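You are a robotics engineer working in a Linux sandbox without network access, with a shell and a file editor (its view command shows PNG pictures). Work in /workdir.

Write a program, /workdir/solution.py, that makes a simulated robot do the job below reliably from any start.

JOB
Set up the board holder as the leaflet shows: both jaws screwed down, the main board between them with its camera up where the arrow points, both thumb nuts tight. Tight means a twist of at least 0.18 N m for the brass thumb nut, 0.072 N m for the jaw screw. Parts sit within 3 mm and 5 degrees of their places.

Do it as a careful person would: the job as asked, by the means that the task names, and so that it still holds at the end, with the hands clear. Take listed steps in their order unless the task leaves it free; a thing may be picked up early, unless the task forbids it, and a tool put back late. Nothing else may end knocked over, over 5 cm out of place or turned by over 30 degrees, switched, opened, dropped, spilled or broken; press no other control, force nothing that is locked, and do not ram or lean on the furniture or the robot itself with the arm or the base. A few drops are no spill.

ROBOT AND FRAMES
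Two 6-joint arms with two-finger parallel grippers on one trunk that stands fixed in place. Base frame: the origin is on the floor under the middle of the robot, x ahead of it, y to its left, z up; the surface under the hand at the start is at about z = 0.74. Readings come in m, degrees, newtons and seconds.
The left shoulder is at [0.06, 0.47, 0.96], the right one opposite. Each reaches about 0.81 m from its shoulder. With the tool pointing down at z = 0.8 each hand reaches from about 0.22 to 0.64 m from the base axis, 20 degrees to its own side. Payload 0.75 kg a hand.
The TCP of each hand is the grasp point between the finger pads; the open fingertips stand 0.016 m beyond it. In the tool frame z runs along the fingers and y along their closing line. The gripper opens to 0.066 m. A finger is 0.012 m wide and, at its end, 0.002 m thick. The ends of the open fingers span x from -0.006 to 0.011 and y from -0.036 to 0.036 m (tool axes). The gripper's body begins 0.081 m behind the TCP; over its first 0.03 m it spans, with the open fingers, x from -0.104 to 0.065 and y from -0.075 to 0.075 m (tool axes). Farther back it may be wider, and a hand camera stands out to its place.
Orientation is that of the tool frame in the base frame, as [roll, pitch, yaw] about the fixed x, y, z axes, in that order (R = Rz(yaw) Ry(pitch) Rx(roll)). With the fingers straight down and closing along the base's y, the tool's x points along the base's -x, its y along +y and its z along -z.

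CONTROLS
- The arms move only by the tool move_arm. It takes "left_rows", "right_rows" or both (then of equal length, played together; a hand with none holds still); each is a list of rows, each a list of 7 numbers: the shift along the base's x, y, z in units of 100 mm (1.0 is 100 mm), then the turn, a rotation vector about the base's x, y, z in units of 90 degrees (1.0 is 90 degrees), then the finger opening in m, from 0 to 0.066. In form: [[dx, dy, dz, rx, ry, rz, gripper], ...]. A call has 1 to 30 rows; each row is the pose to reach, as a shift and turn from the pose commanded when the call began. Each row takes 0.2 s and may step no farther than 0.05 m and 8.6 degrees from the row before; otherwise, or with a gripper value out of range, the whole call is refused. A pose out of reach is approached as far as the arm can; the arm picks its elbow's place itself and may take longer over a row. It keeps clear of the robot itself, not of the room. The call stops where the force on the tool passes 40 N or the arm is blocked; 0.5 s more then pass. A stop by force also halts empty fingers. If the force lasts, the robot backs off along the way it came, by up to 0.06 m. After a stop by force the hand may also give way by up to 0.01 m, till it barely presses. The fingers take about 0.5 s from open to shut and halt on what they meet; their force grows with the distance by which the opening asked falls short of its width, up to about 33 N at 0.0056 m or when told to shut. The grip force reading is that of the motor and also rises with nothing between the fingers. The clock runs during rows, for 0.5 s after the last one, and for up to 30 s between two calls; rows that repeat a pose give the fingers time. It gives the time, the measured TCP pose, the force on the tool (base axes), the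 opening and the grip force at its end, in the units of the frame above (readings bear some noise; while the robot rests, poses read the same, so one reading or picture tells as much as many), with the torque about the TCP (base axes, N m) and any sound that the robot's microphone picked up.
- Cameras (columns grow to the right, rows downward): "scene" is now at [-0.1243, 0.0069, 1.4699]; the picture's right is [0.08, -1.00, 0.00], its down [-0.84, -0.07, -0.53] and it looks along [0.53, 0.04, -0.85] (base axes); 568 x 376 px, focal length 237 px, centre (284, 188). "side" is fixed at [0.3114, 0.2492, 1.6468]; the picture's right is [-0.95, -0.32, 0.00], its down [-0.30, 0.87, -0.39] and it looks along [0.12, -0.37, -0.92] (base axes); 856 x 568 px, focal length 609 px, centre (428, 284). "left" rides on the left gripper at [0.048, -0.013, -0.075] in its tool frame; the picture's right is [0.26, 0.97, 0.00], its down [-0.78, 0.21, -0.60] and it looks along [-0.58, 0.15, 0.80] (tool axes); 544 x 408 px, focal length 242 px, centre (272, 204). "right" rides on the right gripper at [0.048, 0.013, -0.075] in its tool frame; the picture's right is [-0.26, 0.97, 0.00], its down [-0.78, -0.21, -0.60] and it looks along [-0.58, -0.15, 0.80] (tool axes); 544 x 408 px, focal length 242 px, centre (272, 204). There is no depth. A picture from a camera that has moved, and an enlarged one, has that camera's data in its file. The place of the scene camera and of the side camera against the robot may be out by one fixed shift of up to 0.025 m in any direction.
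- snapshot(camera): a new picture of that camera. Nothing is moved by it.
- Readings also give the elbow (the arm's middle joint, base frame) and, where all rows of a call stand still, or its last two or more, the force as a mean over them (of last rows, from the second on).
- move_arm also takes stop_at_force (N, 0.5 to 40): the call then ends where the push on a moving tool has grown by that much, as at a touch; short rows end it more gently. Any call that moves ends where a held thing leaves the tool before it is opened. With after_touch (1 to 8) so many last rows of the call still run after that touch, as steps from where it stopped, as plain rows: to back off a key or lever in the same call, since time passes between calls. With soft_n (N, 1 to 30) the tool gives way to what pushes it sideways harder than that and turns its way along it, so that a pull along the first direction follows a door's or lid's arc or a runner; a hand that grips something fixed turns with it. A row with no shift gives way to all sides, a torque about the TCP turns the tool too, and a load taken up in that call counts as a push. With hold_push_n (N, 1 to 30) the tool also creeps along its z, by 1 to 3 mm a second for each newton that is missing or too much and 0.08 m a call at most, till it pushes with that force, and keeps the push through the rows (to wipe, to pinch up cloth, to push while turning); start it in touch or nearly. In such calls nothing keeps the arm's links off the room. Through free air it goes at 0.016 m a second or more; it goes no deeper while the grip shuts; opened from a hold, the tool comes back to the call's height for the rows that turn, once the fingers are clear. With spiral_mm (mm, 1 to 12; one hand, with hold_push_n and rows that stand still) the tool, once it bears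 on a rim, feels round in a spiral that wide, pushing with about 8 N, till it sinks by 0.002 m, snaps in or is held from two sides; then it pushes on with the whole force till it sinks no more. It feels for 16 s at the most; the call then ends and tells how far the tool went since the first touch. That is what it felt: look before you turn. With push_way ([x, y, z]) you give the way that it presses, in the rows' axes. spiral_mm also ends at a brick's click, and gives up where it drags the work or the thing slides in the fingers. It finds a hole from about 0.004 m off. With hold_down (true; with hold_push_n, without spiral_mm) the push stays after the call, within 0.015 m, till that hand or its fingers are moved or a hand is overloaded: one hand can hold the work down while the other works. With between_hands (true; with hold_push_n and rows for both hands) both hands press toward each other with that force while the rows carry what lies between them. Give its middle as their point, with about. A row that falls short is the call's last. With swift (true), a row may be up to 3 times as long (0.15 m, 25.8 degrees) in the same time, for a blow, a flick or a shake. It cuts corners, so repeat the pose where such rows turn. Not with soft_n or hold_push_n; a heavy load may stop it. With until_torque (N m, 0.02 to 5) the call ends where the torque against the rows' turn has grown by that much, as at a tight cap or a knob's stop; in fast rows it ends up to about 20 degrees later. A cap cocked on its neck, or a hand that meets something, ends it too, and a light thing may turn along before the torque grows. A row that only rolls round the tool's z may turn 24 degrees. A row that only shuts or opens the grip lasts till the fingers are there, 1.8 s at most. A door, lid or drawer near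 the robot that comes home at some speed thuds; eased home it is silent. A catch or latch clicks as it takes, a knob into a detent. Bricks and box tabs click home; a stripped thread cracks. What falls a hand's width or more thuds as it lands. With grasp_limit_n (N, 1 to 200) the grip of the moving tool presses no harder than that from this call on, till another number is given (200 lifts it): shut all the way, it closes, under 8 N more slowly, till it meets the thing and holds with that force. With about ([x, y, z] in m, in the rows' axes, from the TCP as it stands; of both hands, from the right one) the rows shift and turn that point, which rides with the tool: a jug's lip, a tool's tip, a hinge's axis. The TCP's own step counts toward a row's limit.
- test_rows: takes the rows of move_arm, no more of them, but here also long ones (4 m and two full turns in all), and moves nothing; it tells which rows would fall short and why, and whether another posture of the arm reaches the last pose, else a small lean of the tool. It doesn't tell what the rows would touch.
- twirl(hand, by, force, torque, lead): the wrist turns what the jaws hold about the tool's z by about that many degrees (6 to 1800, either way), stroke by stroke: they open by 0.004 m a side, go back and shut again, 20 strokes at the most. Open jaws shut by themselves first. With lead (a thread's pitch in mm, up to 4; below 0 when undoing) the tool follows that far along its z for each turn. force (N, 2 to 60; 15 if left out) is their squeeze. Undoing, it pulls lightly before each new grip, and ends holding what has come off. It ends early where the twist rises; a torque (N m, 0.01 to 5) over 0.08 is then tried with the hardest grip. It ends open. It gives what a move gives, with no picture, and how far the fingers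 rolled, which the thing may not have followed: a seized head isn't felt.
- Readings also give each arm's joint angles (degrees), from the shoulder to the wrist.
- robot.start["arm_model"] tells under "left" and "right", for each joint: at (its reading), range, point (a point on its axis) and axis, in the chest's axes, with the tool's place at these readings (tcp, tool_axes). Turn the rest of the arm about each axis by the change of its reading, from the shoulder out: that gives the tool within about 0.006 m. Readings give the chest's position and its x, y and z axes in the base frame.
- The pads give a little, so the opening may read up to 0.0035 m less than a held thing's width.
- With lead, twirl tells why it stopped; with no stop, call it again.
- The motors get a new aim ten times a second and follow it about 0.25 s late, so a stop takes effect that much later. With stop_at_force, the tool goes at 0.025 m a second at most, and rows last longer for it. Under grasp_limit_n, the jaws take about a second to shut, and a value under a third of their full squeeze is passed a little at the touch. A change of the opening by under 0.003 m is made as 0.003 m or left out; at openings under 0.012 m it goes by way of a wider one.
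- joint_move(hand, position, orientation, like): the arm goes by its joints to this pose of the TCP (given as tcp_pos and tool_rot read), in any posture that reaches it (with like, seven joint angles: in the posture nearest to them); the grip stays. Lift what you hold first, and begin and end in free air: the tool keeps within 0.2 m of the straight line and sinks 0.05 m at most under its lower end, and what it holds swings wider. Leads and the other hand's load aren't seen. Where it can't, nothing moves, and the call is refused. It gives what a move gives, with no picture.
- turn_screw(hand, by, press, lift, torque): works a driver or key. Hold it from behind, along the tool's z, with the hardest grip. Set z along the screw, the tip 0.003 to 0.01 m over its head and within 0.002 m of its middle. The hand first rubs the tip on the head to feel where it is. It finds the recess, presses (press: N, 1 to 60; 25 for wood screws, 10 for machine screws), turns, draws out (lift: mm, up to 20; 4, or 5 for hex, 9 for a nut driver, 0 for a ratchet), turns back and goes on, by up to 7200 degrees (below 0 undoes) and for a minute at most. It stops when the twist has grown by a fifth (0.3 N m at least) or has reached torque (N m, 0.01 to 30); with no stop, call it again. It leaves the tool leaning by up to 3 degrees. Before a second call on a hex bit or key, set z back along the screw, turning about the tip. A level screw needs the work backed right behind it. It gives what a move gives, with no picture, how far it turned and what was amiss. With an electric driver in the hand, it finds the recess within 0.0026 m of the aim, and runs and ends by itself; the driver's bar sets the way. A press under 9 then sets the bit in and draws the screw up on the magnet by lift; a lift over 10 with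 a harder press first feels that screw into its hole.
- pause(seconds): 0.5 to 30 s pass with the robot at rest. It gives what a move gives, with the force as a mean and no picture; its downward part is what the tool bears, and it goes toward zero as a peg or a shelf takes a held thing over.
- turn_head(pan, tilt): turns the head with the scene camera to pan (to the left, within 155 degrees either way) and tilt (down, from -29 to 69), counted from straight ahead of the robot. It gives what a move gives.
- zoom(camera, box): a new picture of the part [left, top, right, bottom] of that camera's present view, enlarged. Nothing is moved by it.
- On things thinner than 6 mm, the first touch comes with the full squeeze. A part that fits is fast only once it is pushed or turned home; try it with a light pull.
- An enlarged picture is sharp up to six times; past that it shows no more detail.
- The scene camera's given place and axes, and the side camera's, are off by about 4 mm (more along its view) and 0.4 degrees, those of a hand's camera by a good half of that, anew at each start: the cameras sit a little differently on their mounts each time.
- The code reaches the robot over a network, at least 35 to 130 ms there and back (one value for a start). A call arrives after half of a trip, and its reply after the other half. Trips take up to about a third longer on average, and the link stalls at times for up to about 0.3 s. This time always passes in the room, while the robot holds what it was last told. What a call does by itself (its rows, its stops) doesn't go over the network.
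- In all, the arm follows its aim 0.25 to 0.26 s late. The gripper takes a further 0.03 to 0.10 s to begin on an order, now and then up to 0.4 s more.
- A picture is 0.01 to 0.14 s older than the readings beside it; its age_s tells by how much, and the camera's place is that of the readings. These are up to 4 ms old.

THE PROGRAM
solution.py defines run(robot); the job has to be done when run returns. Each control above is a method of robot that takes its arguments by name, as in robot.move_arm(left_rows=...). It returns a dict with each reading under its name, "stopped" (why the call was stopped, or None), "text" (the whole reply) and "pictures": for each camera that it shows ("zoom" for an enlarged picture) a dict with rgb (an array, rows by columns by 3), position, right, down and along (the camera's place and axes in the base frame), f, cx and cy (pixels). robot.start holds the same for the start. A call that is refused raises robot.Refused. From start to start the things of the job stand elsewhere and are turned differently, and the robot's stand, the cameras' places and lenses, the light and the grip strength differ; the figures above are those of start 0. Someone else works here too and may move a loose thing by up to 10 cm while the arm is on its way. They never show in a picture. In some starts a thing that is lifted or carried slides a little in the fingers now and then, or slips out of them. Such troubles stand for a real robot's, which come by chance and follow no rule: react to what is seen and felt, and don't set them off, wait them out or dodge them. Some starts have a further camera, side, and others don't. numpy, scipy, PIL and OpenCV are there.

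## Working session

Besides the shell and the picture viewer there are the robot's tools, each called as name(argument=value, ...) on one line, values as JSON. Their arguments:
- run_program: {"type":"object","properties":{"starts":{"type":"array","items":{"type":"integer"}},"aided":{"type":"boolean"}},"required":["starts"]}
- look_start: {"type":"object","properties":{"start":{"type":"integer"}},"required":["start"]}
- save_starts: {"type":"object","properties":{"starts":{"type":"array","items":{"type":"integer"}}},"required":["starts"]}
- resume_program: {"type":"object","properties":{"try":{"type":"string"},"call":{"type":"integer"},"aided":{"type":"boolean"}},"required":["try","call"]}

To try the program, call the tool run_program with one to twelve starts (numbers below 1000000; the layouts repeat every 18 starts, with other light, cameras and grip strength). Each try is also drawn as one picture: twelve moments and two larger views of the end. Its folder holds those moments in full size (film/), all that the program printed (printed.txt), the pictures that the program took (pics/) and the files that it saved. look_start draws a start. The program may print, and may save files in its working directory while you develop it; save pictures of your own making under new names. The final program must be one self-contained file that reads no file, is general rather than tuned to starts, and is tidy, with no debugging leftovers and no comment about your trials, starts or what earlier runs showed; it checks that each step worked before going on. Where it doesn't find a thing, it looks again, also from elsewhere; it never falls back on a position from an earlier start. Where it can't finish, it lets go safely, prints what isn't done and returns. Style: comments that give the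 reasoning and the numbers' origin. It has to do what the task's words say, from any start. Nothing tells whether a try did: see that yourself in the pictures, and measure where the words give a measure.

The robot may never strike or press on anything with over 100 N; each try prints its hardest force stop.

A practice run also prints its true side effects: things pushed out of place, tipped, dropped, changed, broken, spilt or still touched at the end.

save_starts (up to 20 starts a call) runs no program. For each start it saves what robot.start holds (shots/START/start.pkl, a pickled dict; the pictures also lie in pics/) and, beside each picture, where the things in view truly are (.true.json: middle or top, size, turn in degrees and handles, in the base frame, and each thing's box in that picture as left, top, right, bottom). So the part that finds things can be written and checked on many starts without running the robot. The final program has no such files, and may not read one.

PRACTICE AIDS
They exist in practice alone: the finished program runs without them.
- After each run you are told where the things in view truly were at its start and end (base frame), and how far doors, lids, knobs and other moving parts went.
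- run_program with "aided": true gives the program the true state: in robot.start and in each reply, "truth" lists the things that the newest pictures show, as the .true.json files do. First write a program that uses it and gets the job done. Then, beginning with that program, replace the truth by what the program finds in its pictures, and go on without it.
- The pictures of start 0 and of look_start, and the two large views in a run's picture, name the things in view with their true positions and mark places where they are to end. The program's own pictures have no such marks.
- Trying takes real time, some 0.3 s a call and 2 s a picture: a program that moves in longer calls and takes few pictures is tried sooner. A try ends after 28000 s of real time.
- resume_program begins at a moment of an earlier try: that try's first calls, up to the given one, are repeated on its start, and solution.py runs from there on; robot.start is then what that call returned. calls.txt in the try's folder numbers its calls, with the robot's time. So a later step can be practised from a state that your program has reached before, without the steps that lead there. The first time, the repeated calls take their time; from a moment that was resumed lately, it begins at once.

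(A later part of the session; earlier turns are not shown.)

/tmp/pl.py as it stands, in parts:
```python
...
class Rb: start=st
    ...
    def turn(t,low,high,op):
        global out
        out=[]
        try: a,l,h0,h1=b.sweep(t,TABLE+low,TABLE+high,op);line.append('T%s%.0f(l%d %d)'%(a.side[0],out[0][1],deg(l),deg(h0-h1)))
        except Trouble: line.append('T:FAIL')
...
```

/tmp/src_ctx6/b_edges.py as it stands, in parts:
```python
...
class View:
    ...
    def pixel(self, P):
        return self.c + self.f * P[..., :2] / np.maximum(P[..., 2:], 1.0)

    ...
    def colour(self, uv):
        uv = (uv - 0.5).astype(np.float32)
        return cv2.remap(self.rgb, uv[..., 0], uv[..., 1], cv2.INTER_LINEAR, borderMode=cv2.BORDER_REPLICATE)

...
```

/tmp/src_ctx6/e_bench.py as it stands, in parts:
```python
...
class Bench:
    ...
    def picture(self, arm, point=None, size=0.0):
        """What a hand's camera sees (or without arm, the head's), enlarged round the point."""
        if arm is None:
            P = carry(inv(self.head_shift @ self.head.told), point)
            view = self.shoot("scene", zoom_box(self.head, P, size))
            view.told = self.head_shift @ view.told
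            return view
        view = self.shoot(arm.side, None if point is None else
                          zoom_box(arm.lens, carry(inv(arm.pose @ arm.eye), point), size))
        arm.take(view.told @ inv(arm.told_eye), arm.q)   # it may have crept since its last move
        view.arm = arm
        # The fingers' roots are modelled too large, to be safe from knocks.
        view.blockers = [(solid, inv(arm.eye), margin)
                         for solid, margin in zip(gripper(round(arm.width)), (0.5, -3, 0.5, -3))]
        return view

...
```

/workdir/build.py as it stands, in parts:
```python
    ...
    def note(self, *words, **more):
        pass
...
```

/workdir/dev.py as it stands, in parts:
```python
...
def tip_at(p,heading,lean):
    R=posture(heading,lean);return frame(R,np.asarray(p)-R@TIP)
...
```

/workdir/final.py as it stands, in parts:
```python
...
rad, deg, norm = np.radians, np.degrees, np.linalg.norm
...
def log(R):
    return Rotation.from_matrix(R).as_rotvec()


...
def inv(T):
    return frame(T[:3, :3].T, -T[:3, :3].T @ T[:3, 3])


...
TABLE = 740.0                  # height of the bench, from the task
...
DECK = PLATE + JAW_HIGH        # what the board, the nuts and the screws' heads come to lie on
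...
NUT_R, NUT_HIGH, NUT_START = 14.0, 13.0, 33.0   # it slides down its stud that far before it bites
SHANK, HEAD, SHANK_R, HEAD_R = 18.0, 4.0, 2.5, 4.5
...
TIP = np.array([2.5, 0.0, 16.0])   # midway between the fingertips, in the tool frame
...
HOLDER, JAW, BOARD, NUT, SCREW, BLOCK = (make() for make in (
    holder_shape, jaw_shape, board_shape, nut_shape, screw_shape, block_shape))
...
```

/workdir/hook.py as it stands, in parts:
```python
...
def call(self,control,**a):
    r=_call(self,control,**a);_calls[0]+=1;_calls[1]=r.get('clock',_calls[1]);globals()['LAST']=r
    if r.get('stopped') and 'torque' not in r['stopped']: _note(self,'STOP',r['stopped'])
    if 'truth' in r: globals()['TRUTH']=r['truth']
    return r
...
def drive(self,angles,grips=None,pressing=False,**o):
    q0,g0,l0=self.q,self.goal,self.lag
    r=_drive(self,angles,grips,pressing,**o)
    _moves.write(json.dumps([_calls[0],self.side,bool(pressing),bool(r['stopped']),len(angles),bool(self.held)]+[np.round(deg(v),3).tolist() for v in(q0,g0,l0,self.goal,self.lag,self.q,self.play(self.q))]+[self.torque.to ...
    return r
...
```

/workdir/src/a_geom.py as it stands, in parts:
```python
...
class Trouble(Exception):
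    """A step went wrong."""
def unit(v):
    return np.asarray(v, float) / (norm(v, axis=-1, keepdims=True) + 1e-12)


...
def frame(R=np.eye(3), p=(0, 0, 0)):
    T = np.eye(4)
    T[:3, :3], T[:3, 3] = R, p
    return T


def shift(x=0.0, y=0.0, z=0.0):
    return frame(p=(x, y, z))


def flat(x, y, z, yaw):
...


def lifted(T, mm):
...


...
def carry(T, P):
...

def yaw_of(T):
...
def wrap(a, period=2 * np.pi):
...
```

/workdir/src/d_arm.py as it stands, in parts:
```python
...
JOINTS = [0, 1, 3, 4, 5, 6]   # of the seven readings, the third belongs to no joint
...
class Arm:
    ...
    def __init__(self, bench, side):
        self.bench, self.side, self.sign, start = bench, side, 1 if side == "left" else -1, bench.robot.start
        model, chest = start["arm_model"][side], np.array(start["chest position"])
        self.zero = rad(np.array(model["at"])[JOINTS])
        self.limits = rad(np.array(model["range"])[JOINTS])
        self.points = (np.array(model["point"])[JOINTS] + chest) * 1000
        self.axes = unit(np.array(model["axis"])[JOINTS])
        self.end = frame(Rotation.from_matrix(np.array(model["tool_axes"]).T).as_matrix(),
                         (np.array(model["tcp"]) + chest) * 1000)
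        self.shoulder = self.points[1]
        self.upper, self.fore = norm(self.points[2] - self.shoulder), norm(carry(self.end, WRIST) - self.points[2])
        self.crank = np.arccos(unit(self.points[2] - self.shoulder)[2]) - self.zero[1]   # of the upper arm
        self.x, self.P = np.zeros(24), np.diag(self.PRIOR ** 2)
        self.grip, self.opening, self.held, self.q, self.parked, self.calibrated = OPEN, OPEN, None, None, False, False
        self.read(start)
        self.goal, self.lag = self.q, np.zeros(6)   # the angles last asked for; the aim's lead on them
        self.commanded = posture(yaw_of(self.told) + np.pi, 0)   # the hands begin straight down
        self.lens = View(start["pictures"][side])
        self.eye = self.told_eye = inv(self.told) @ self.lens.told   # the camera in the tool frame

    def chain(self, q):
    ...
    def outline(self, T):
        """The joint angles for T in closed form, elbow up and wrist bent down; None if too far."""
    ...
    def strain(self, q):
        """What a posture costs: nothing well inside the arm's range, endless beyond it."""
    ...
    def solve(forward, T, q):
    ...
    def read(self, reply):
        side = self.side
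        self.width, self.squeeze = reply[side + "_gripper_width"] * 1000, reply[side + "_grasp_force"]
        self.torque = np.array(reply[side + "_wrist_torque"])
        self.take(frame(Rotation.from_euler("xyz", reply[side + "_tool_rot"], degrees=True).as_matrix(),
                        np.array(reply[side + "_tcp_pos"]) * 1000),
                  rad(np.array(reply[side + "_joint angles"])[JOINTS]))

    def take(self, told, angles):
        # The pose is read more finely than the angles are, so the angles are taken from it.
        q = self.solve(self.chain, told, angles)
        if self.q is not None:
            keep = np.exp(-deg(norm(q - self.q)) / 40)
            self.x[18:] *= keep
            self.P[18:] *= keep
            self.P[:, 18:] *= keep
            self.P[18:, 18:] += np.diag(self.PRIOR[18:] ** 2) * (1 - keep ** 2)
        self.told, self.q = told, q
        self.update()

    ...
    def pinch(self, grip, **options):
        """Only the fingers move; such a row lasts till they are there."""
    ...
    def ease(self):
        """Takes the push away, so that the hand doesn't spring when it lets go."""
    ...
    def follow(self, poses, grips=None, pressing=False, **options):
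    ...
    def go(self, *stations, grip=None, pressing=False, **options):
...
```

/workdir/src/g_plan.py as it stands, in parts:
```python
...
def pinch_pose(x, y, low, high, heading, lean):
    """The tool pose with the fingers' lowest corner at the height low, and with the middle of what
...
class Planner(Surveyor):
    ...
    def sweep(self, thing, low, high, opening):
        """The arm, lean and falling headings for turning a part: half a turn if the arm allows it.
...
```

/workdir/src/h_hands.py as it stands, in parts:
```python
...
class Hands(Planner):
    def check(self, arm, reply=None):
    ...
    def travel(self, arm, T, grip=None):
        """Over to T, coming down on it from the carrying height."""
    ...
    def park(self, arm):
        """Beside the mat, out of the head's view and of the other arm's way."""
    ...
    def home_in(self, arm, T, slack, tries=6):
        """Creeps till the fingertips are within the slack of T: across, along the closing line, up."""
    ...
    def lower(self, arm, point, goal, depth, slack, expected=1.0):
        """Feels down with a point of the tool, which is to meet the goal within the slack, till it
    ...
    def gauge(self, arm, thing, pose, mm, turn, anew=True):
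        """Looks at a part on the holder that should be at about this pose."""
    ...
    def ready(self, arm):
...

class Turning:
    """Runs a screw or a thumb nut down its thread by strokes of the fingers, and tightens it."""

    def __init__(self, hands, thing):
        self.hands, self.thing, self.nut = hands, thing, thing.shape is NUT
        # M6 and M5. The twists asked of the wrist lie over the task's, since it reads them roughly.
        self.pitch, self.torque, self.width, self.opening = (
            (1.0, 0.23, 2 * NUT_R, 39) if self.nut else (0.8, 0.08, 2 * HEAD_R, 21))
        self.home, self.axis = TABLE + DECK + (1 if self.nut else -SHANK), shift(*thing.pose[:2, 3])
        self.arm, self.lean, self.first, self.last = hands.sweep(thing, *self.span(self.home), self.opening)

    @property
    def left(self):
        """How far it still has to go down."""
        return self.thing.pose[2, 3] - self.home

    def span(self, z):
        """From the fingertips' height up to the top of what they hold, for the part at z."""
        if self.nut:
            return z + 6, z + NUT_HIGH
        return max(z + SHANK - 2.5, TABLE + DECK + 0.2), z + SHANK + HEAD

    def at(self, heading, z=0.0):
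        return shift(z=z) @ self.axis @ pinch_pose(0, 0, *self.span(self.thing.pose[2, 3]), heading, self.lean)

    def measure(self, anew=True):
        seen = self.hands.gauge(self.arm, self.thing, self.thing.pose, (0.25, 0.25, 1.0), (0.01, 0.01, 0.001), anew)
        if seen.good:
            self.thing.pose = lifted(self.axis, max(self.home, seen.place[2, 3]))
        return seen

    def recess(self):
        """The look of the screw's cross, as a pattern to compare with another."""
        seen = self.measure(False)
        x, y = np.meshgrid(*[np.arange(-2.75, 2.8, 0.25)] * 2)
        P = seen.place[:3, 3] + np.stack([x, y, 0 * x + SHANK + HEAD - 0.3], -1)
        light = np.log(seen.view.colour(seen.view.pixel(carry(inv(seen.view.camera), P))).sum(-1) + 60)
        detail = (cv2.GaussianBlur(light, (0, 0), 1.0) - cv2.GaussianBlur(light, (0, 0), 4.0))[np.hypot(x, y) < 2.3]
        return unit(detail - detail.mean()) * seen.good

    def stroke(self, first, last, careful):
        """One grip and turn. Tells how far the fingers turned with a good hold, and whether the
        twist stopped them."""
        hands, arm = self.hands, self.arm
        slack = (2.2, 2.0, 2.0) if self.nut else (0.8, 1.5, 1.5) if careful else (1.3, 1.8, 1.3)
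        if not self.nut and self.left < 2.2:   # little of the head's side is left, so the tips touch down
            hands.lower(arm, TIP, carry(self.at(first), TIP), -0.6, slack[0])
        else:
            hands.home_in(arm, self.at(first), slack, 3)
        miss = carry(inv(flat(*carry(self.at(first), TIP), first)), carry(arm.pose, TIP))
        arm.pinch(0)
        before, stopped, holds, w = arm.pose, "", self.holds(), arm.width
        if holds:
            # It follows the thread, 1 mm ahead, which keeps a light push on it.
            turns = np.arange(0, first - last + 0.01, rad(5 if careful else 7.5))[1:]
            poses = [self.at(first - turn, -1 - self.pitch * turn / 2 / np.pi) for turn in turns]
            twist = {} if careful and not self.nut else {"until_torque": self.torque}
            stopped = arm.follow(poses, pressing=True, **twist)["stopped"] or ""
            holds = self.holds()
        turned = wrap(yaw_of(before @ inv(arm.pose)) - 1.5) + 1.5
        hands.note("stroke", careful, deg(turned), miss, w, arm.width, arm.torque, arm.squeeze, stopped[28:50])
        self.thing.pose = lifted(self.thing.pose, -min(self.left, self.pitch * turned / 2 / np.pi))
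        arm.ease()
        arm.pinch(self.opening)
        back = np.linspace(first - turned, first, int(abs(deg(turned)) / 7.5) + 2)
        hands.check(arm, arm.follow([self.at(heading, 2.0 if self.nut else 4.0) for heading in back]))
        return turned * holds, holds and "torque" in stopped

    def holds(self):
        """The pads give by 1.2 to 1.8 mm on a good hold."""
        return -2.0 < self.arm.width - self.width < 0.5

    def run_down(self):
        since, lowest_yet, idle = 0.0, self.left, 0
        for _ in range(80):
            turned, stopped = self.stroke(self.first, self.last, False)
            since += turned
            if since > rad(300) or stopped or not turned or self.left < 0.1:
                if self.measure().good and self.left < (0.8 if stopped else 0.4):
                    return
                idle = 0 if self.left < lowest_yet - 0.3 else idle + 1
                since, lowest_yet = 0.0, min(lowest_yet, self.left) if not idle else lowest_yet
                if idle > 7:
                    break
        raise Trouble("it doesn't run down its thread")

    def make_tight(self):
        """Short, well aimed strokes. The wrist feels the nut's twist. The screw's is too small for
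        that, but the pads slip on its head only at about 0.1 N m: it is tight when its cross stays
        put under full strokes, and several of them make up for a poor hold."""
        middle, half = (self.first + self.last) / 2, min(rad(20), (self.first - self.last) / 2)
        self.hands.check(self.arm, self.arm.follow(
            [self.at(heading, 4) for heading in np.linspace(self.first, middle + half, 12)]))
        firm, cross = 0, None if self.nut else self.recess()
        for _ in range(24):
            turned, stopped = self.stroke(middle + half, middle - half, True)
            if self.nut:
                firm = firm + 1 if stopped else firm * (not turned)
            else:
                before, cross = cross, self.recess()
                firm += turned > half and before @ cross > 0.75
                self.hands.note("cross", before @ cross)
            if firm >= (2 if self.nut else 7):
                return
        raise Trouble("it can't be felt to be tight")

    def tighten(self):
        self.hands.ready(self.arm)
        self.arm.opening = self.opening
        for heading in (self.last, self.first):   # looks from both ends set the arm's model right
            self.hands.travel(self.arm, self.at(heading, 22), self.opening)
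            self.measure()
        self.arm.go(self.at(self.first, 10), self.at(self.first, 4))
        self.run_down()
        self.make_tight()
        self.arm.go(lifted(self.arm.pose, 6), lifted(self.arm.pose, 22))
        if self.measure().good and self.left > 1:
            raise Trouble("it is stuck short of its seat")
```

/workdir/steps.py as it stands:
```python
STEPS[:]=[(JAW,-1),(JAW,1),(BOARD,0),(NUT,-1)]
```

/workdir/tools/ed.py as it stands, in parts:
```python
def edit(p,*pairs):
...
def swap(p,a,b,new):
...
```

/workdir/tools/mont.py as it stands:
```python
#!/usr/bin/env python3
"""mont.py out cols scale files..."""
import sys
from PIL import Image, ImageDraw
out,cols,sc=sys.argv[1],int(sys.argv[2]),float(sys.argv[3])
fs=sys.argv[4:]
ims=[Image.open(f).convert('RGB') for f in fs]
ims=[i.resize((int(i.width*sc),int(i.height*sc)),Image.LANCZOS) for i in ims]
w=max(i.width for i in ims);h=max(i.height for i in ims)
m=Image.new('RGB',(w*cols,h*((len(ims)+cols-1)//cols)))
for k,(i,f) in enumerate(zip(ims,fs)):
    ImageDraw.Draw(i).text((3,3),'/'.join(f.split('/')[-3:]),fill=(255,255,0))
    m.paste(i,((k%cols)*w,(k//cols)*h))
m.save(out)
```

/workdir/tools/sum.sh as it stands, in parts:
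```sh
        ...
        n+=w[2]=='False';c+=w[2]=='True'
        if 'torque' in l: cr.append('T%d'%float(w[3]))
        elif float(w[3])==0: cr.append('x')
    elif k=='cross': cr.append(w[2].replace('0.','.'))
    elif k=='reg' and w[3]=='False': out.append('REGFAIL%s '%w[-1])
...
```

```bash
cd /workdir && cat > /tmp/e.py <<'E'
exec(open('/workdir/tools/ed.py').read())
edit('e_bench.py',("        arm.take(view.told @ inv(arm.told_eye), arm.q)   # it may have crept since its last move\n",""))
edit('d_arm.py',("self.eye = self.told_eye = inv","self.eye = inv"))
swap('d_arm.py','''        self.torque = np.array(reply''','''        if self.q is not None:''','''        self.twist = reply[side + "_wrist_torque"][2]
        told = frame(Rotation.from_euler("xyz", reply[side + "_tool_rot"], degrees=True).as_matrix(),
                     np.array(reply[side + "_tcp_pos"]) * 1000)
        # The pose is read more finely than the angles are, so the angles are taken from it.
        q = self.solve(self.chain, told, rad(np.array(reply[side + "_joint angles"])[JOINTS]))
''')
swap('h_hands.py','''class Turning:''',None,'''class Turning:
    """Runs a screw or a thumb nut down its thread by strokes of the fingers, and tightens it."""

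    def __init__(self, hands, thing):
        self.hands, self.thing, self.nut = hands, thing, thing.shape is NUT
        # M6 and M5. The twists that end a stroke lie over the task's, since the wrist reads roughly.
        self.pitch, self.torque, self.width, self.opening = (
            (1.0, 0.23, 2 * NUT_R, 39) if self.nut else (0.8, 0.08, 2 * HEAD_R, 21))
        self.home, self.axis = TABLE + DECK + (0.4 if self.nut else -SHANK), shift(*thing.pose[:2, 3])
        self.arm, self.lean, self.first, self.last = hands.sweep(thing, *self.span(self.home), self.opening)

    @property
    def left(self):
        """How far it still has to go down."""
        return self.thing.pose[2, 3] - self.home

    def span(self, z):
        """From the fingertips' height up to the top of what they hold, for the part at z."""
        if self.nut:
            return z + 6, z + NUT_HIGH
        return max(z + SHANK - 2.5, TABLE + DECK + 0.2), z + SHANK + HEAD

    def at(self, heading, z=0.0):
        return shift(z=z) @ self.axis @ pinch_pose(0, 0, *self.span(self.thing.pose[2, 3]), heading, self.lean)

    def measure(self, anew=True):
        seen = self.hands.gauge(self.arm, self.thing, self.thing.pose, (0.25, 0.25, 1.0), (0.01, 0.01, 0.001), anew)
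        if seen.good:
            self.thing.pose = lifted(self.axis, max(self.home, seen.place[2, 3]))
        return seen

    def recess(self):
        """The look of the screw's cross, as a pattern to compare with another."""
        seen = self.measure(False)
        x, y = np.meshgrid(*[np.arange(-2.75, 2.8, 0.25)] * 2)
        P = seen.place[:3, 3] + np.stack([x, y, 0 * x + SHANK + HEAD - 0.3], -1)
        light = np.log(seen.view.colour(seen.view.pixel(carry(inv(seen.view.camera), P))).sum(-1) + 60)
        detail = (cv2.GaussianBlur(light, (0, 0), 1.0) - cv2.GaussianBlur(light, (0, 0), 4.0))[np.hypot(x, y) < 2.3]
        return unit(detail - detail.mean()) * seen.good

    def holds(self):
        """The pads give by 1.2 to 1.8 mm on a good hold."""
        return -2.0 < self.arm.width - self.width < 0.5

    def swing(self, poses):
        """Turns till the twist grows, and tells whether it did."""
        return "torque" in (self.arm.follow(poses, pressing=True, until_torque=self.torque)["stopped"] or "")

    def slip(self, poses):
        """Turns all the way, however the pads slip."""
        return not self.arm.follow(poses, pressing=True)["stopped"]

    def wrench(self, poses):
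        """Turns step by step, reading the twist at rest, and tells whether it rose to 0.3 N m: the
        task's 0.18, the joints' friction (0.06) and twice the reading's noise (0.03)."""
        most = 0.0
        for pose in poses:
            if most < 0.36 and self.slip([pose]):
                most = max(most, self.arm.twist)
        self.hands.note("twist", most)
        return most > 0.3

    def stroke(self, first, last, turn, slack):
        """One grip and turn. Tells how far the fingers went with a good hold, and what the turn found."""
        hands, arm = self.hands, self.arm
        if not self.nut and self.left < 2.2:   # little of the head's side is left, so the tips touch down
            hands.lower(arm, TIP, carry(self.at(first), TIP), -0.6, slack)
        else:
            hands.home_in(arm, self.at(first), (slack, 1.9, slack), 3)
        miss = carry(inv(flat(*carry(self.at(first), TIP), first)), carry(arm.pose, TIP))   #dbg
        arm.pinch(0)
        # It follows the thread, 1 mm ahead, which keeps a light push on it.
        before, angles = arm.pose, np.linspace(0, first - last, int(deg(first - last) / 7.5) + 2)[1:]
        found = self.holds() and turn([self.at(first - a, -1 - self.pitch * a / 2 / np.pi) for a in angles])
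        turned, held = wrap(yaw_of(before @ inv(arm.pose)) - 1.5) + 1.5, self.holds()
        hands.note("stroke", turn != self.swing, deg(turned), miss, arm.width, arm.twist, found and turn != self.slip and "torque")
        self.thing.pose = lifted(self.thing.pose, -min(self.left, self.pitch * turned / 2 / np.pi))
        arm.ease()
        arm.pinch(self.opening)
        back = np.linspace(first - turned, first, int(abs(deg(turned)) / 7.5) + 2)
        hands.check(arm, arm.follow([self.at(heading, 2.0 if self.nut else 4.0) for heading in back]))
        return turned * held, found and held

    def run_down(self):
        """Long strokes, with a look about once a turn, till it is seen or felt to be down."""
        since, lowest_yet, idle = 0.0, self.left, 0
        for _ in range(90):
            turned, stopped = self.stroke(self.first, self.last, self.swing, 2.2 if self.nut else 1.3)
            since += turned
            if since > rad(300) or stopped or not turned or self.left < 0.1:
                if self.measure().good and self.left < min(0.4 + 0.4 * stopped + 0.2 * idle, 1.2):
                    return
                idle = 0 if self.left < lowest_yet - 0.3 else idle + 1
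                since, lowest_yet = 0.0, lowest_yet if idle else self.left
                if idle > 7:
                    break
        raise Trouble("it doesn't run down its thread")

    def make_tight(self):
        """Short, well aimed strokes. The pads slip on the nut's knurl till they meet a rib, one in
        30 degrees, and then the wrist feels the twist. The screw's is too small for that, but the
        pads slip on its head only at about 0.1 N m: it is tight when its cross stays put under
        full strokes, and several of them make up for a poor hold."""
        middle, half = (self.first + self.last) / 2, min(rad(20), (self.first - self.last) / 2)
        self.hands.check(self.arm, self.arm.follow(
            [self.at(heading, 4) for heading in np.linspace(self.first, middle + half, 12)]))
        firm, cross = 0, None if self.nut else self.recess()
        for _ in range(30):
            if self.nut:
                firm += self.stroke(middle + half, middle - half, self.wrench, 2.0)[1]
            else:
                turned, _ = self.stroke(middle + half, middle - half, self.slip, 0.8)
                before, cross = cross, self.recess()
                firm += turned > half and before @ cross > 0.75
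                self.hands.note("cross", before @ cross)
            if firm >= (3 if self.nut else 7):
                return
        raise Trouble("it can't be felt to be tight")

    def tighten(self):
        self.hands.ready(self.arm)
        self.arm.opening = self.opening
        for heading in (self.last, self.first):   # looks from both ends set the arm's model right
            self.hands.travel(self.arm, self.at(heading, 22), self.opening)
            self.measure()
        self.arm.go(self.at(self.first, 10), self.at(self.first, 4))
        self.run_down()
        self.make_tight()
        self.arm.go(lifted(self.arm.pose, 6), lifted(self.arm.pose, 22))
        if self.measure().good and self.left > 1.3:
            raise Trouble("it is stuck short of its seat")
''')
E
python /tmp/e.py; sed -i 's/+\[self.torque.tolist()\])/+[self.twist])/' hook.py; sed -i "s/    elif k=='cross'/    elif k=='twist': cr.append('t'+w[2].replace('0.','.'))\n    elif k=='cross'/; s/if 'torque' in l: cr/if 'torque' in l and w[2]=='False': cr/" tools/sum.sh; rm steps.py; python build.py; grep -h ' grip ' runs/0[3-6]*/log.txt | awk '{print int($NF)}' | sort -n | uniq -c | tr '\n' ' '
```

```text
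1905 lines
      2 25       6 29       7 30       5 31      30 32      32 33 
```

run_program(starts=[29,32,34,35])

```text
start 29: the program ran to its end; ended at 866 s after 725 calls; force stops 0; side effects: none; picture: runs/062_start29/film.png
truly, at the start (base frame, m): blue holder jaw middle [0.588, 0.125, 0.748], turned -94.0 degrees; blue holder jaw middle [0.637, -0.33, 0.748], turned -6.0 degrees; green main board middle [0.41, -0.015, 0.748], turned -108.0 degrees; jaw screw middle [0.504, 0.086, 0.743], turned -147.0 degrees; jaw screw middle [0.52, 0.119, 0.755], turned -90.0 degrees; brass thumb nut middle [0.531, -0.25, 0.746], turned -55.0 degrees; brass thumb nut middle [0.467, -0.237, 0.746], turned -107.0 degrees; stubby screwdriver middle [0.438, 0.161, 0.756], turned -67.0 degrees; leaflet middle [0.778, -0.065, 0.873], turned -89.0 degrees
truly, at the end (base frame, m): blue holder jaw middle [0.585, -0.009, 0.762], turned 90.0 degrees; blue holder jaw middle [0.585, -0.146, 0.762], turned -90.0 degrees; green main board middle [0.41, -0.015, 0.748], turned -108.0 degrees; jaw screw middle [0.504, 0.086, 0.743], turned -147.0 degrees; jaw screw middle [0.585, -0.166, 0.759], turned 146.0 degrees; brass thumb nut middle [0.531, -0.25, 0.746], turned -55.0 degrees; brass thumb nut middle [0.467, -0.237, 0.746], turned -107.0 degrees; stubby screwdriver middle [0.438, 0.161, 0.756], turned -67.0 degrees
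The screw: it isn't where it was.
The screw: it isn't where it was.
The screw: it isn't where it was.
The screw: it isn't where it was.
The screw: it isn't where it was.
Giving up, as the screw can't be done. Not done: screw, board, thumb nut, thumb nut.

start 32: the program ran to its end; ended at 2151 s after 1642 calls; force stops 0; side effects: none; picture: runs/062_start32/film.png
truly, at the start (base frame, m): blue holder jaw middle [0.543, 0.156, 0.748], turned 21.0 degrees; blue holder jaw middle [0.545, -0.291, 0.748], turned -19.0 degrees; green main board middle [0.385, -0.151, 0.748], turned -89.0 degrees; jaw screw middle [0.47, 0.155, 0.755], turned -90.0 degrees; jaw screw middle [0.453, 0.043, 0.743], turned 9.0 degrees; brass thumb nut middle [0.467, -0.216, 0.746], turned -99.0 degrees; brass thumb nut middle [0.562, -0.374, 0.746], turned -98.0 degrees; stubby screwdriver middle [0.374, 0.051, 0.756], turned -69.0 degrees
truly, at the end (base frame, m): blue holder jaw middle [0.535, -0.009, 0.762], turned 90.0 degrees; blue holder jaw middle [0.535, -0.146, 0.762], turned -90.0 degrees; green main board middle [0.535, -0.078, 0.768], turned -90.0 degrees; jaw screw middle [0.535, 0.01, 0.759], turned 151.0 degrees; jaw screw middle [0.535, -0.166, 0.759], turned -68.0 degrees; brass thumb nut middle [0.535, -0.018, 0.773], turned -20.0 degrees; brass thumb nut middle [0.535, -0.138, 0.773], turned 22.0 degrees; stubby screwdriver middle [0.374, 0.051, 0.756], turned -69.0 degrees; yellow screwdriver middle [0.417, -0.785, 0.81], turned 137.0 degrees
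The thumb nut: the right arm was stopped: stopped in row 12 (right hand): the arm was blocked (hand on something outside); the commanded pose is now the measured one.

start 34: the program ran to its end; ended at 1968 s after 1464 calls; force stops 0; side effects: none; picture: runs/062_start34/film.png
truly, at the start (base frame, m): blue holder jaw middle [0.584, 0.278, 0.748], turned -176.0 degrees; blue holder jaw middle [0.599, -0.121, 0.748], turned 16.0 degrees; green main board middle [0.325, -0.026, 0.742], turned -100.0 degrees; jaw screw middle [0.42, 0.305, 0.755], turned -90.0 degrees; jaw screw middle [0.42, 0.269, 0.755], turned -90.0 degrees; brass thumb nut middle [0.314, -0.113, 0.746], turned -106.0 degrees; brass thumb nut middle [0.412, -0.202, 0.746], turned -55.0 degrees; stubby screwdriver middle [0.309, 0.194, 0.756], turned -61.0 degrees
truly, at the end (base frame, m): blue holder jaw middle [0.485, 0.142, 0.762], turned 90.0 degrees; blue holder jaw middle [0.485, 0.004, 0.762], turned -90.0 degrees; green main board middle [0.485, 0.073, 0.768], turned -90.0 degrees; jaw screw middle [0.485, -0.016, 0.759], turned -66.0 degrees; brass thumb nut middle [0.485, 0.132, 0.773], turned -161.0 degrees; brass thumb nut middle [0.485, 0.013, 0.773], turned 73.0 degrees; yellow screwdriver middle [0.368, -0.635, 0.81], turned 137.0 degrees; stubby screwdriver middle [0.309, 0.194, 0.756], turned -61.0 degrees
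The screw: it isn't where it was.

start 35: the program ran to its end; ended at 1248 s after 1051 calls; force stops 0; side effects: none; picture: runs/062_start35/film.png
truly, at the start (base frame, m): blue holder jaw middle [0.615, 0.273, 0.748], turned -152.0 degrees; blue holder jaw middle [0.521, -0.182, 0.748], turned -7.0 degrees; green main board middle [0.343, 0.013, 0.748], turned -101.0 degrees; jaw screw middle [0.47, 0.255, 0.755], turned -90.0 degrees; jaw screw middle [0.47, 0.219, 0.755], turned -90.0 degrees; brass thumb nut middle [0.397, -0.116, 0.746], turned -72.0 degrees; brass thumb nut middle [0.433, -0.221, 0.746], turned -104.0 degrees; stubby screwdriver middle [0.342, 0.172, 0.756], turned -72.0 degrees; leaflet middle [0.784, -0.047, 0.873], turned -99.0 degrees
truly, at the end (base frame, m): blue holder jaw middle [0.535, 0.092, 0.762], turned 90.0 degrees; blue holder jaw middle [0.535, -0.046, 0.762], turned -90.0 degrees; green main board middle [0.343, 0.013, 0.748], turned -101.0 degrees; jaw screw middle [0.535, -0.065, 0.759], turned 46.0 degrees; jaw screw middle [0.535, 0.11, 0.759], turned -71.0 degrees; brass thumb nut middle [0.397, -0.116, 0.746], turned -72.0 degrees; brass thumb nut middle [0.433, -0.221, 0.746], turned -104.0 degrees; stubby screwdriver middle [0.342, 0.172, 0.756], turned -72.0 degrees; yellow screwdriver middle [0.418, -0.685, 0.81], turned 137.0 degrees
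The jaw: it sits askew.
The board: the fingers didn't get hold of it.
The board: the fingers didn't get hold of it.
The board: the fingers didn't get hold of it.
The board: the fingers didn't get hold of it.
Giving up, as the board can't be done. Not done: board, thumb nut, thumb nut.
```

```bash
cd /workdir; tools/sum.sh runs/062_start{29,32,34,35} | sed 's/; the commanded pose is now the measured one//' | cut -c1-400
```

```text
## runs/062_start29
c19 jaw -1 t=12/15: p32 p32 pick l (h-3l28) put-mat p25 p12 pick r (h90l41) put cd-27.3 
c127 jaw 1 t=136/112: p0 pick r (h-96l-15) put cd-28.1 
c186 screw 1 t=196/164: p8 pick l (h-158l-3) spot0.25#18 <<c202 !! pick it isn't where it was>> p9 pick l (h45l35) put cd-9.0 p5 pick r (h-165l-43) put cd-7.4 sweep r[20 100 -10] run18 care11 .12 .61 .57 .43 .87 .88 .97 .96 .97 .97 .90 
c661 screw -1 t=769/639: p14 pick l (h-167l-31) spot0.32#54 <<c675 !! pick it isn't where it was>> p14 pick l (h-168l-31) spot0.00#55 <<c690 !! pick it isn't where it was>> p14 pick l (h-167l-30) spot0.29#56 <<c706 !! pick it isn't where it was>> p12 pick l (h-162l-31) spot0.38#57 <<c722 !! pick it isn't where it was>> <<c722 !! mount the screw can't be done>> end t=865/711
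## runs/062_start32
c21 jaw -1 t=13/21: p3 p3 pick l (h111l-36) put cd-27.5 
c82 jaw 1 t=91/79: p-0 p-0 pick r (h-109l0) put cd-28.0 
c152 screw 1 t=175/146: p6 pick r (h8l30) spot0.70#15 put cd-8.5 sweep r[10 170 -10] run13 care7 .87 .94 .96 .93 .96 .98 .98 
c491 screw -1 t=661/584: p1 pick l (h90l28) put cd-8.8 sweep l[28 350 280] gauge0.70#64 run30 care12 -.23 .65 .67 .87 .94 .77 .81 .60 .68 .75 .91 .87 
c981 board 0 t=1262/1132: p1 pick r (h91l16) put cd-3.3 
c1041 thumb nut -1 t=1316/1174: p1 pick r (h-105l20) put cd-9.6 sweep r[28 90 0] run25 care9 x T25 x t.06 t.09 t.06 t.09 t.23 t.38 t.39 t.30 t.31 
c1376 thumb nut 1 t=1759/1527: p0 pick r (h14l0) put ccd-8.9 sweep r[0 190 10] <<c1563 STOP stopped in row 18 (right hand): the arm was blocked (hand on something outside); the commanded pose>> <<c1566 STOP stopped in row 12 (right hand): the arm was blocked (hand on something outside); the commanded pose>> <<c1566 !! tighten the right arm was stopped: stopped in row 12 (right hand): the arm was b
## runs/062_start34
c18 jaw -1 t=13/15: p-0 p-0 pick l (h93l0) put cd-27.8 
c85 jaw 1 t=80/66: p4 p4 pick r (h16l20) put-mat p1 pick r (h89l-27) put ccd-27.6 
c206 screw 1 t=215/182: p1 pick l (h-165l20) put cd-8.1 sweep r[28 100 -10] run18 care11 .41 .23 .06 .34 .94 .79 .93 .95 .94 .84 .90 
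c667 screw -1 t=789/679: p0 pick l (h29l0) spot0.41#50 <<c681 !! pick it isn't where it was>> p0 pick l (h29l0) put cd-8.3 sweep l[10 350 170] run14 care7 T18 .88 .97 .98 .95 .97 .97 .90 
c994 board 0 t=1238/1076: p0 pick l (h-100l10) put cd-3.4 
c1059 thumb nut -1 t=1293/1119: p0 pick l (h135l-14) put cd-8.3 sweep l[0 110 -70] run12 care4 t.25 t.47 t.47 t.47 
c1252 thumb nut 1 t=1619/1366: p1 pick r (h-105l20) put cd-9.3 sweep l[28 10 -110] run18 care3 t.38 t.38 t.41 end t=1967/1643
## runs/062_start35
c18 jaw -1 t=12/14: p1 p0 pick l (h-152l-15) put cd-27.7 gauge0.65#8 gauge0.66#9 <<c87 !! sits it sits askew>> p-0 pick l (h0l8) put cd-27.7 
c152 jaw 1 t=131/111: p0 p1 pick r (h82l19) put cd-28.0 
c216 screw 1 t=195/164: p5 pick l (h29l-43) put cd-9.0 sweep r[20 90 -10] run23 care7 T49 .90 .95 .97 .95 .96 .91 .99 
c550 screw -1 t=662/562: p0 pick l (h-180l10) put REGFAIL#51 REGFAIL#53 cd-9.6 sweep l[10 50 -120] run13 care15 T50 T68 T56 .20 .41 .54 .42 .25 .37 .53 .41 .97 .97 .92 .97 .94 .96 .97 
c876 board 0 t=1084/908: p4 pick r (h168l-34) <<c902 !! pick the fingers didn't get hold of it>> p4 pick r (h168l-34) <<c940 !! pick the fingers didn't get hold of it>> p4 pick r (h168l-34) <<c993 !! pick the fingers didn't get hold of it>> p4 pick r (h168l-37) <<c1048 !! pick the fingers didn't get hold of it>> <<c1048 !! mount the board can't be done>> end t=1248/1004
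```

```bash
cd /workdir && grep 'survey\|spot' runs/062_start29/log.txt | tail -9 | cut -c1-200; rm -f /tmp/a.png; python tools/mont.py /tmp/a.png 2 0.9 runs/062_start29/d0{18,54,55,57}.jpg
```

```text
c278 spot 1.00 [0.28 -0.15 0.20 0.65 0.16 -0.00] #27
c672 survey nut(535,-245,747) nut(471,-233,747) ard(414,-11,748) ock(525,141,748) rew(515,92,743)
c675 spot 0.32 [0.01 0.02 -0.48 0.01 -0.03 0.27] #54
c687 survey nut(535,-245,747) nut(471,-233,747) ard(414,-11,748) ock(525,141,748) rew(515,92,744)
c690 spot 0.00 [9.6 18.9 3.1 9.0 -4.2 -2.3] #55
c703 survey nut(535,-245,747) nut(471,-233,747) ard(414,-11,748) ock(525,141,748) rew(515,93,744)
c706 spot 0.29 [6.3 15.3 0.0 -0.0 0.0 -13.0] #56
c719 survey nut(535,-245,747) nut(471,-233,747) ard(415,-11,748) ock(525,141,748) rew(514,92,744)
c722 spot 0.38 [0.1 0.3 -0.7 0.0 -0.1 1.6] #57
```

View /tmp/a.png

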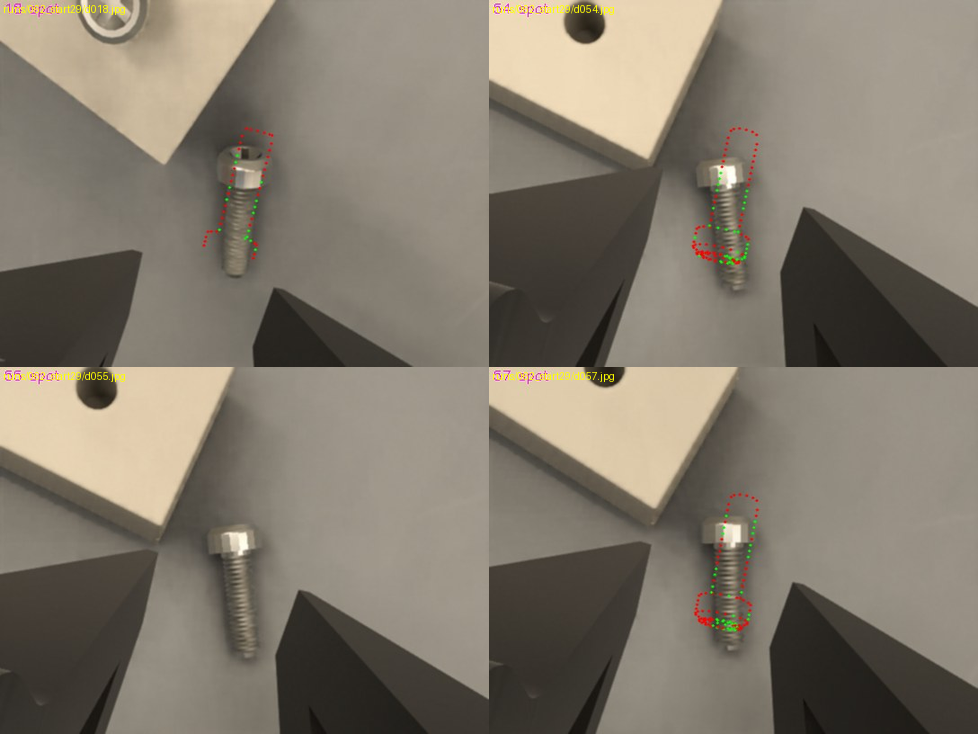

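```bash
cd /workdir && awk '/mount board/{f=1} f' runs/062_start35/log.txt | head -48 | cut -c1-130 | awk '/step/{printf("%s,%s,%s,%s ",substr($3,1,1),$4,$5,$6);next}{print}'; N=$(awk '/mount board/{f=1} f' runs/062_start35/log.txt | grep -o '#[0-9]*' | head -4 | tr -d '#'); rm -f /tmp/a.png; python tools/mont.py /tmp/a.png 2 0.9 $(for n in $N; do printf "runs/062_start35/d%03d.jpg " $n; done)
```

```text
c876 == mount board 0 t=1084/908
c886 survey nut(408,-128,747) nut(444,-233,747) ard(353,2,747) ock(479,225,748)
c886 plan 3.73 right 16 True
c886 == pick right board (h168 l-34) t=1091/915
c889 spot 0.96 [-1.4 -0.3 -0.5 -0.1 -1.6 -0.1] #83
c891 spot 0.96 [0.18 0.08 0.04 -0.08 -0.29 -0.10] #84
T,[-3.2,-14.0],42.72 F,[-2.8,-9.7],42.31 F,[-2.8,-9.5],42.21 F,[-2.8,-9.5],42.11 F,[-2.8,-9.5],42.01 F,[-2.8,-9.5],41.91 F,[-2.7,-9.6],41.81 F,[-2.8,-9.2],42.00 c901 grip [-24.1 8.1 34.6 0.8 4.2 1.6] 0.00 23.30
c902 !! pick the fingers didn't get hold of it
c912 survey nut(408,-128,747) nut(444,-233,747) ard(353,2,747) ock(479,225,748)
c912 plan 3.73 right 16 True
c912 == pick right board (h168 l-34) t=1120/933
c915 spot 0.96 [-1.1 -0.2 -0.5 -0.2 -1.6 -0.3] #85
c917 spot 0.96 [0.02 -0.12 0.15 -0.11 -0.47 -0.01] #86
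T,[-0.3,-14.2],35.06 T,[-0.2,-11.4],34.42 T,[-0.3,-11.0],34.20 T,[-0.3,-11.1],34.30 F,[-0.3,-11.1],34.40 T,[-0.3,-11.3],34.50 T,[-0.2,-11.3],34.60 T,[-0.2,-11.3],34.70 T,[-0.2,-11.4],34.70 F,[-0.3,-11.5],34.80 T,[-0.3,-11.5],34.90 T,[-0.4,-11.6],34.90 T,[-0.4,-11.6],35.00 T,[-0.4,-11.6],35.10 F,[-0.4,-11.7],35.20 T,[-0.4,-11.7],35.30 F,[-0.2,-10.2],35.18 F,[-0.3,-10.1],35.38 F,[-0.2,-10.2],35.48 F,[-0.2,-10.0],35.58 c939 grip [-23.3 4.7 28.3 4.4 3.7 2.4] 0.00 25.90
c940 !! pick the fingers didn't get hold of it
c951 survey nut(444,-233,747) nut(408,-128,747) ard(353,2,747) ock(479,225,748)
c951 plan 3.73 right 16 True
c951 == pick right board (h168 l-34) t=1159/956
c953 spot 0.94 [-0.4 0.0 -2.5 -1.1 -0.2 -0.1] #87
c955 spot 0.95 [-0.1 -0.3 -0.7 -0.2 -1.3 0.0] #88
```

View /tmp/a.png

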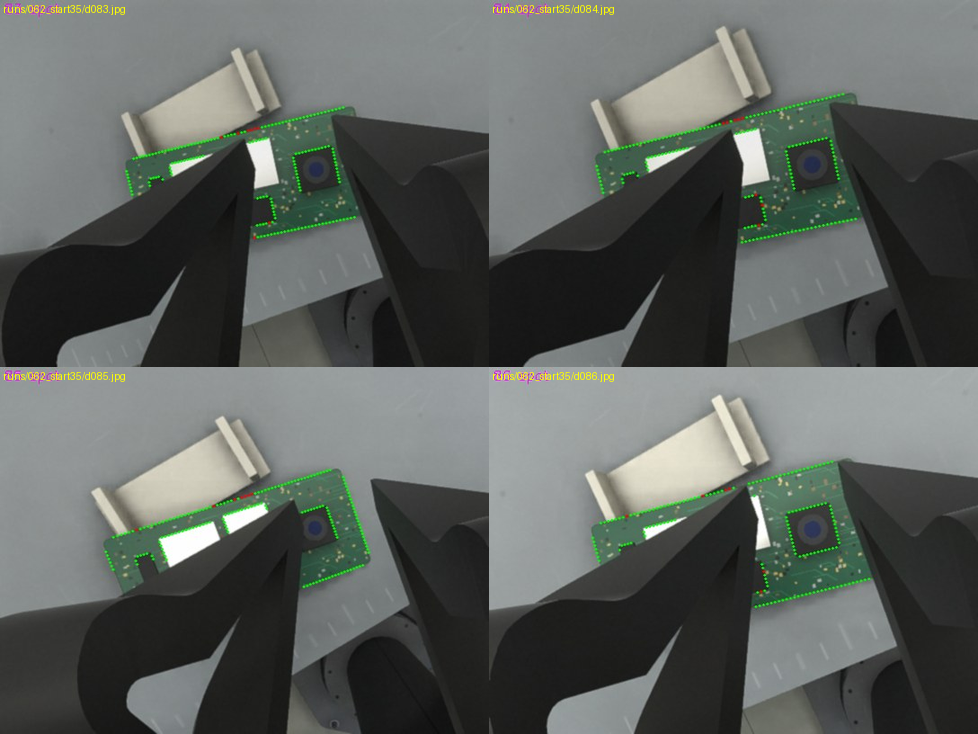

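```bash
cd /workdir && cat > steps.py <<'E'
def run(robot):
    job=Job(robot)
    for a in job.arms: job.park(a)
    arm=job.arms[1];first=True;rows=[]
    for y in (0,-120,120):
      for h,l in ((168,-34),(180,-43),(0,34),(0,47),(0,20),(0,0),(180,0),(90,0),(90,30),(90,-30),(135,-34),(45,34),(-45,34)):
        out=[]
        for x in (420,390,360,330,300,270):
            T=tip_at((x,y,750),rad(h),rad(l));q=arm.outline(T)
            if arm.strain(q)==np.inf: out.append('-');continue
            start=frame(arm.commanded,arm.told[:3,3])
            aims=[arm.q+(q-arm.q)*k/12 for k in range(1,13)]
            r=job.call('test_rows',right_rows=[[*(gap(arm.chain(a)[0],start)/np.repeat([100,np.pi/2],3)),.03] for a in aims])
            t=' '.join(txt(r)) or r['text'];ok='short' not in t or 'no row' in t
            if first or (not ok and len(rows)<2): job.note('TEXT',r['text'][:400]);first=False;rows+=[1]*(not ok)
            out.append(('o' if ok else 'X')+'%d'%carry(T,WRIST)[0])
            open('texts.txt','a').write('%d %d %d %d %s\n'%(x,y,h,l,r['text'].replace('\n',' ')))
        job.note('MAP',y,h,l,' '.join(out))
E
```

```text
(no output)
```

run_program(starts=[35])

```text
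start 35: the program ran to its end; ended at 14 s after 145 calls; force stops 0; side effects: none; picture: runs/063_start35/film.png
truly, at the start (base frame, m): blue holder jaw middle [0.615, 0.273, 0.748], turned -152.0 degrees; blue holder jaw middle [0.521, -0.182, 0.748], turned -7.0 degrees; green main board middle [0.343, 0.013, 0.748], turned -101.0 degrees; jaw screw middle [0.47, 0.255, 0.755], turned -90.0 degrees; jaw screw middle [0.47, 0.219, 0.755], turned -90.0 degrees; brass thumb nut middle [0.397, -0.116, 0.746], turned -72.0 degrees; brass thumb nut middle [0.433, -0.221, 0.746], turned -104.0 degrees; stubby screwdriver middle [0.342, 0.172, 0.756], turned -72.0 degrees; leaflet middle [0.784, -0.047, 0.873], turned -99.0 degrees
truly, at the end (base frame, m): blue holder jaw middle [0.615, 0.273, 0.748], turned -152.0 degrees; blue holder jaw middle [0.521, -0.182, 0.748], turned -7.0 degrees; green main board middle [0.343, 0.013, 0.748], turned -101.0 degrees; jaw screw middle [0.47, 0.255, 0.755], turned -90.0 degrees; jaw screw middle [0.47, 0.219, 0.755], turned -90.0 degrees; brass thumb nut middle [0.397, -0.116, 0.746], turned -72.0 degrees; brass thumb nut middle [0.433, -0.221, 0.746], turned -104.0 degrees; stubby screwdriver middle [0.342, 0.172, 0.756], turned -72.0 degrees
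```

```bash
cd /workdir && grep TEXT runs/063_start35/log.txt | cut -c1-400; cut -d' ' -f5- runs/063_start35/texts.txt | sed 's/[0-9.]\+/N/g' | cut -c1-200 | sort | uniq -c | sort -rn | head -8
```

```text
c3 TEXT every row is in reach
c6 TEXT right hand would fall short: row 12 (row 12: the arm would meet the robot's body; short by 0.029 m and 8.0 degrees; no clear posture reaches the last pose from here; it does with the tool turned by [3.0, 15.0, 0.0] degrees about the base axes)
c7 TEXT right hand would fall short: row 11, 12 (row 11: the arm would meet the robot's body; short by 0.005 m and 2.0 degrees; no clear posture reaches the last pose from here; it does with the tool turned by [6.0, 29.0, 0.0] degrees about the base axes)
    112 every row is in reach
      6 right hand would fall short: row N (row N: the arm would meet the robot's body; short by N m and N degrees; no clear posture reaches the last pose from here; it does with the tool turned by [N, N, N] 
      6 right hand would fall short: row N (row N: joint N at its end (N is at the shoulder); short by N m and N degrees; another posture of the arm reaches the last pose)
      4 right hand would fall short: row N, N (row N: the arm would meet the robot's body; short by N m and N degrees; no clear posture reaches the last pose from here; it does with the tool turned by [N, N, 
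      4 right hand would fall short: row N (row N: the arm would meet the robot's body; short by N m and N degrees; no clear posture reaches the last pose from here; it does with the tool turned by [-N, N, -N
      3 right hand would fall short: row N, N (row N: the arm would meet the robot's body; short by N m and N degrees; no clear posture reaches the last pose from here)
      2 right hand would fall short: row N (row N: the arm would meet the robot's body; short by N m and N degrees; no clear posture reaches the last pose from here)
      2 right hand would fall short: row N (row N: the arm would meet the robot's body; short by N m and N degrees; another posture of the arm reaches the last pose)
```

```bash
cd /workdir && grep MAP runs/063_start35/log.txt | cut -d' ' -f3- | grep 'X' ; grep -c . runs/063_start35/texts.txt;  grep MAP runs/063_start35/log.txt | cut -d' ' -f3- | grep -v 'X' | head -30 | tr '\n' '|'; grep body runs/063_start35/texts.txt | sed 's/right hand.*short by//;s/and.*//' | tr '\n' '|'
```

```text
0 168 -34 o299 o269 o239 X209 X179 X149
0 180 -43 X270 X240 X210 X180 X150 X120
0 0 34 o301 o271 o241 o211 o181 X151
0 0 47 o263 o233 o203 o173 X143 X113
0 135 -34 - - - o243 X213 X183
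0 -45 34 - - - o246 o216 X186
-120 168 -34 o299 o269 o239 X209 X179 X149
-120 180 -43 X270 X240 X210 X180 X150 X120
-120 0 34 o301 o271 o241 o211 o181 X151
-120 0 47 o263 o233 o203 o173 X143 X113
-120 135 -34 o333 o303 o273 o243 X213 X183
-120 -45 34 o336 o306 o276 o246 o216 X186
120 45 34 o336 o306 o276 o246 o216 X186
143
0 0 20 o348 o318 o288 o258 o228 o198|0 0 0 o422 o392 o362 o332 o302 o272|0 180 0 o417 o387 o357 o327 o297 o267|0 90 0 o420 o390 o360 o330 o300 o270|0 90 30 o420 o390 o360 o330 o300 o270|0 90 -30 - - - - - -|0 45 34 - - - - - -|-120 0 20 o348 o318 o288 o258 o228 o198|-120 0 0 o422 o392 o362 o332 o302 o272|-120 180 0 o417 o387 o357 o327 o297 o267|-120 90 0 o420 o390 o360 o330 o300 o270|-120 90 30 o420 o390 o360 o330 o300 o270|-120 90 -30 o420 o390 o360 o330 o300 o270|-120 45 34 - - - - - -|120 168 -34 - - - - - -|120 180 -43 - - - - - -|120 0 34 - - - - - -|120 0 47 - - - - - -|120 0 20 - - - - - -|120 0 0 - - - - - -|120 180 0 - - - - - -|120 90 0 - - - - - -|120 90 30 - o390 o360 o330 o300 o270|120 90 -30 - - - - - -|120 135 -34 - - - - - -|120 -45 34 - - - - - -|330 0 168 -34  0.029 m |300 0 168 -34  0.005 m |270 0 168 -34  0.022 m |300 0 180 -43  0.031 m |270 0 180 -43  0.051 m |270 0 0 34  0.024 m |300 0 0 47  0.005 m |270 0 0 47  0.035 m |300 0 135 -34  0.013 m |270 0 135 -34  0.042 m |270 0 -45 34  0.01 m |330 -120 168 -34  0.029 m |300 -120 168 -34  0.015 m |270 -120 168 -34  0.031 m |300 -120 180 -43  0.036 m |270 -120 180 -43  0.015 m |270 -120 0 34  0.023 m |300 -120 0 47  0.01 m |270 -120 0 47  0.034 m |300 -120 135 -34  0.014 m |270 -120 135 -34  0.04 m |270 -120 -45 34  0.01 m |270 120 45 34  0.01 m |
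```

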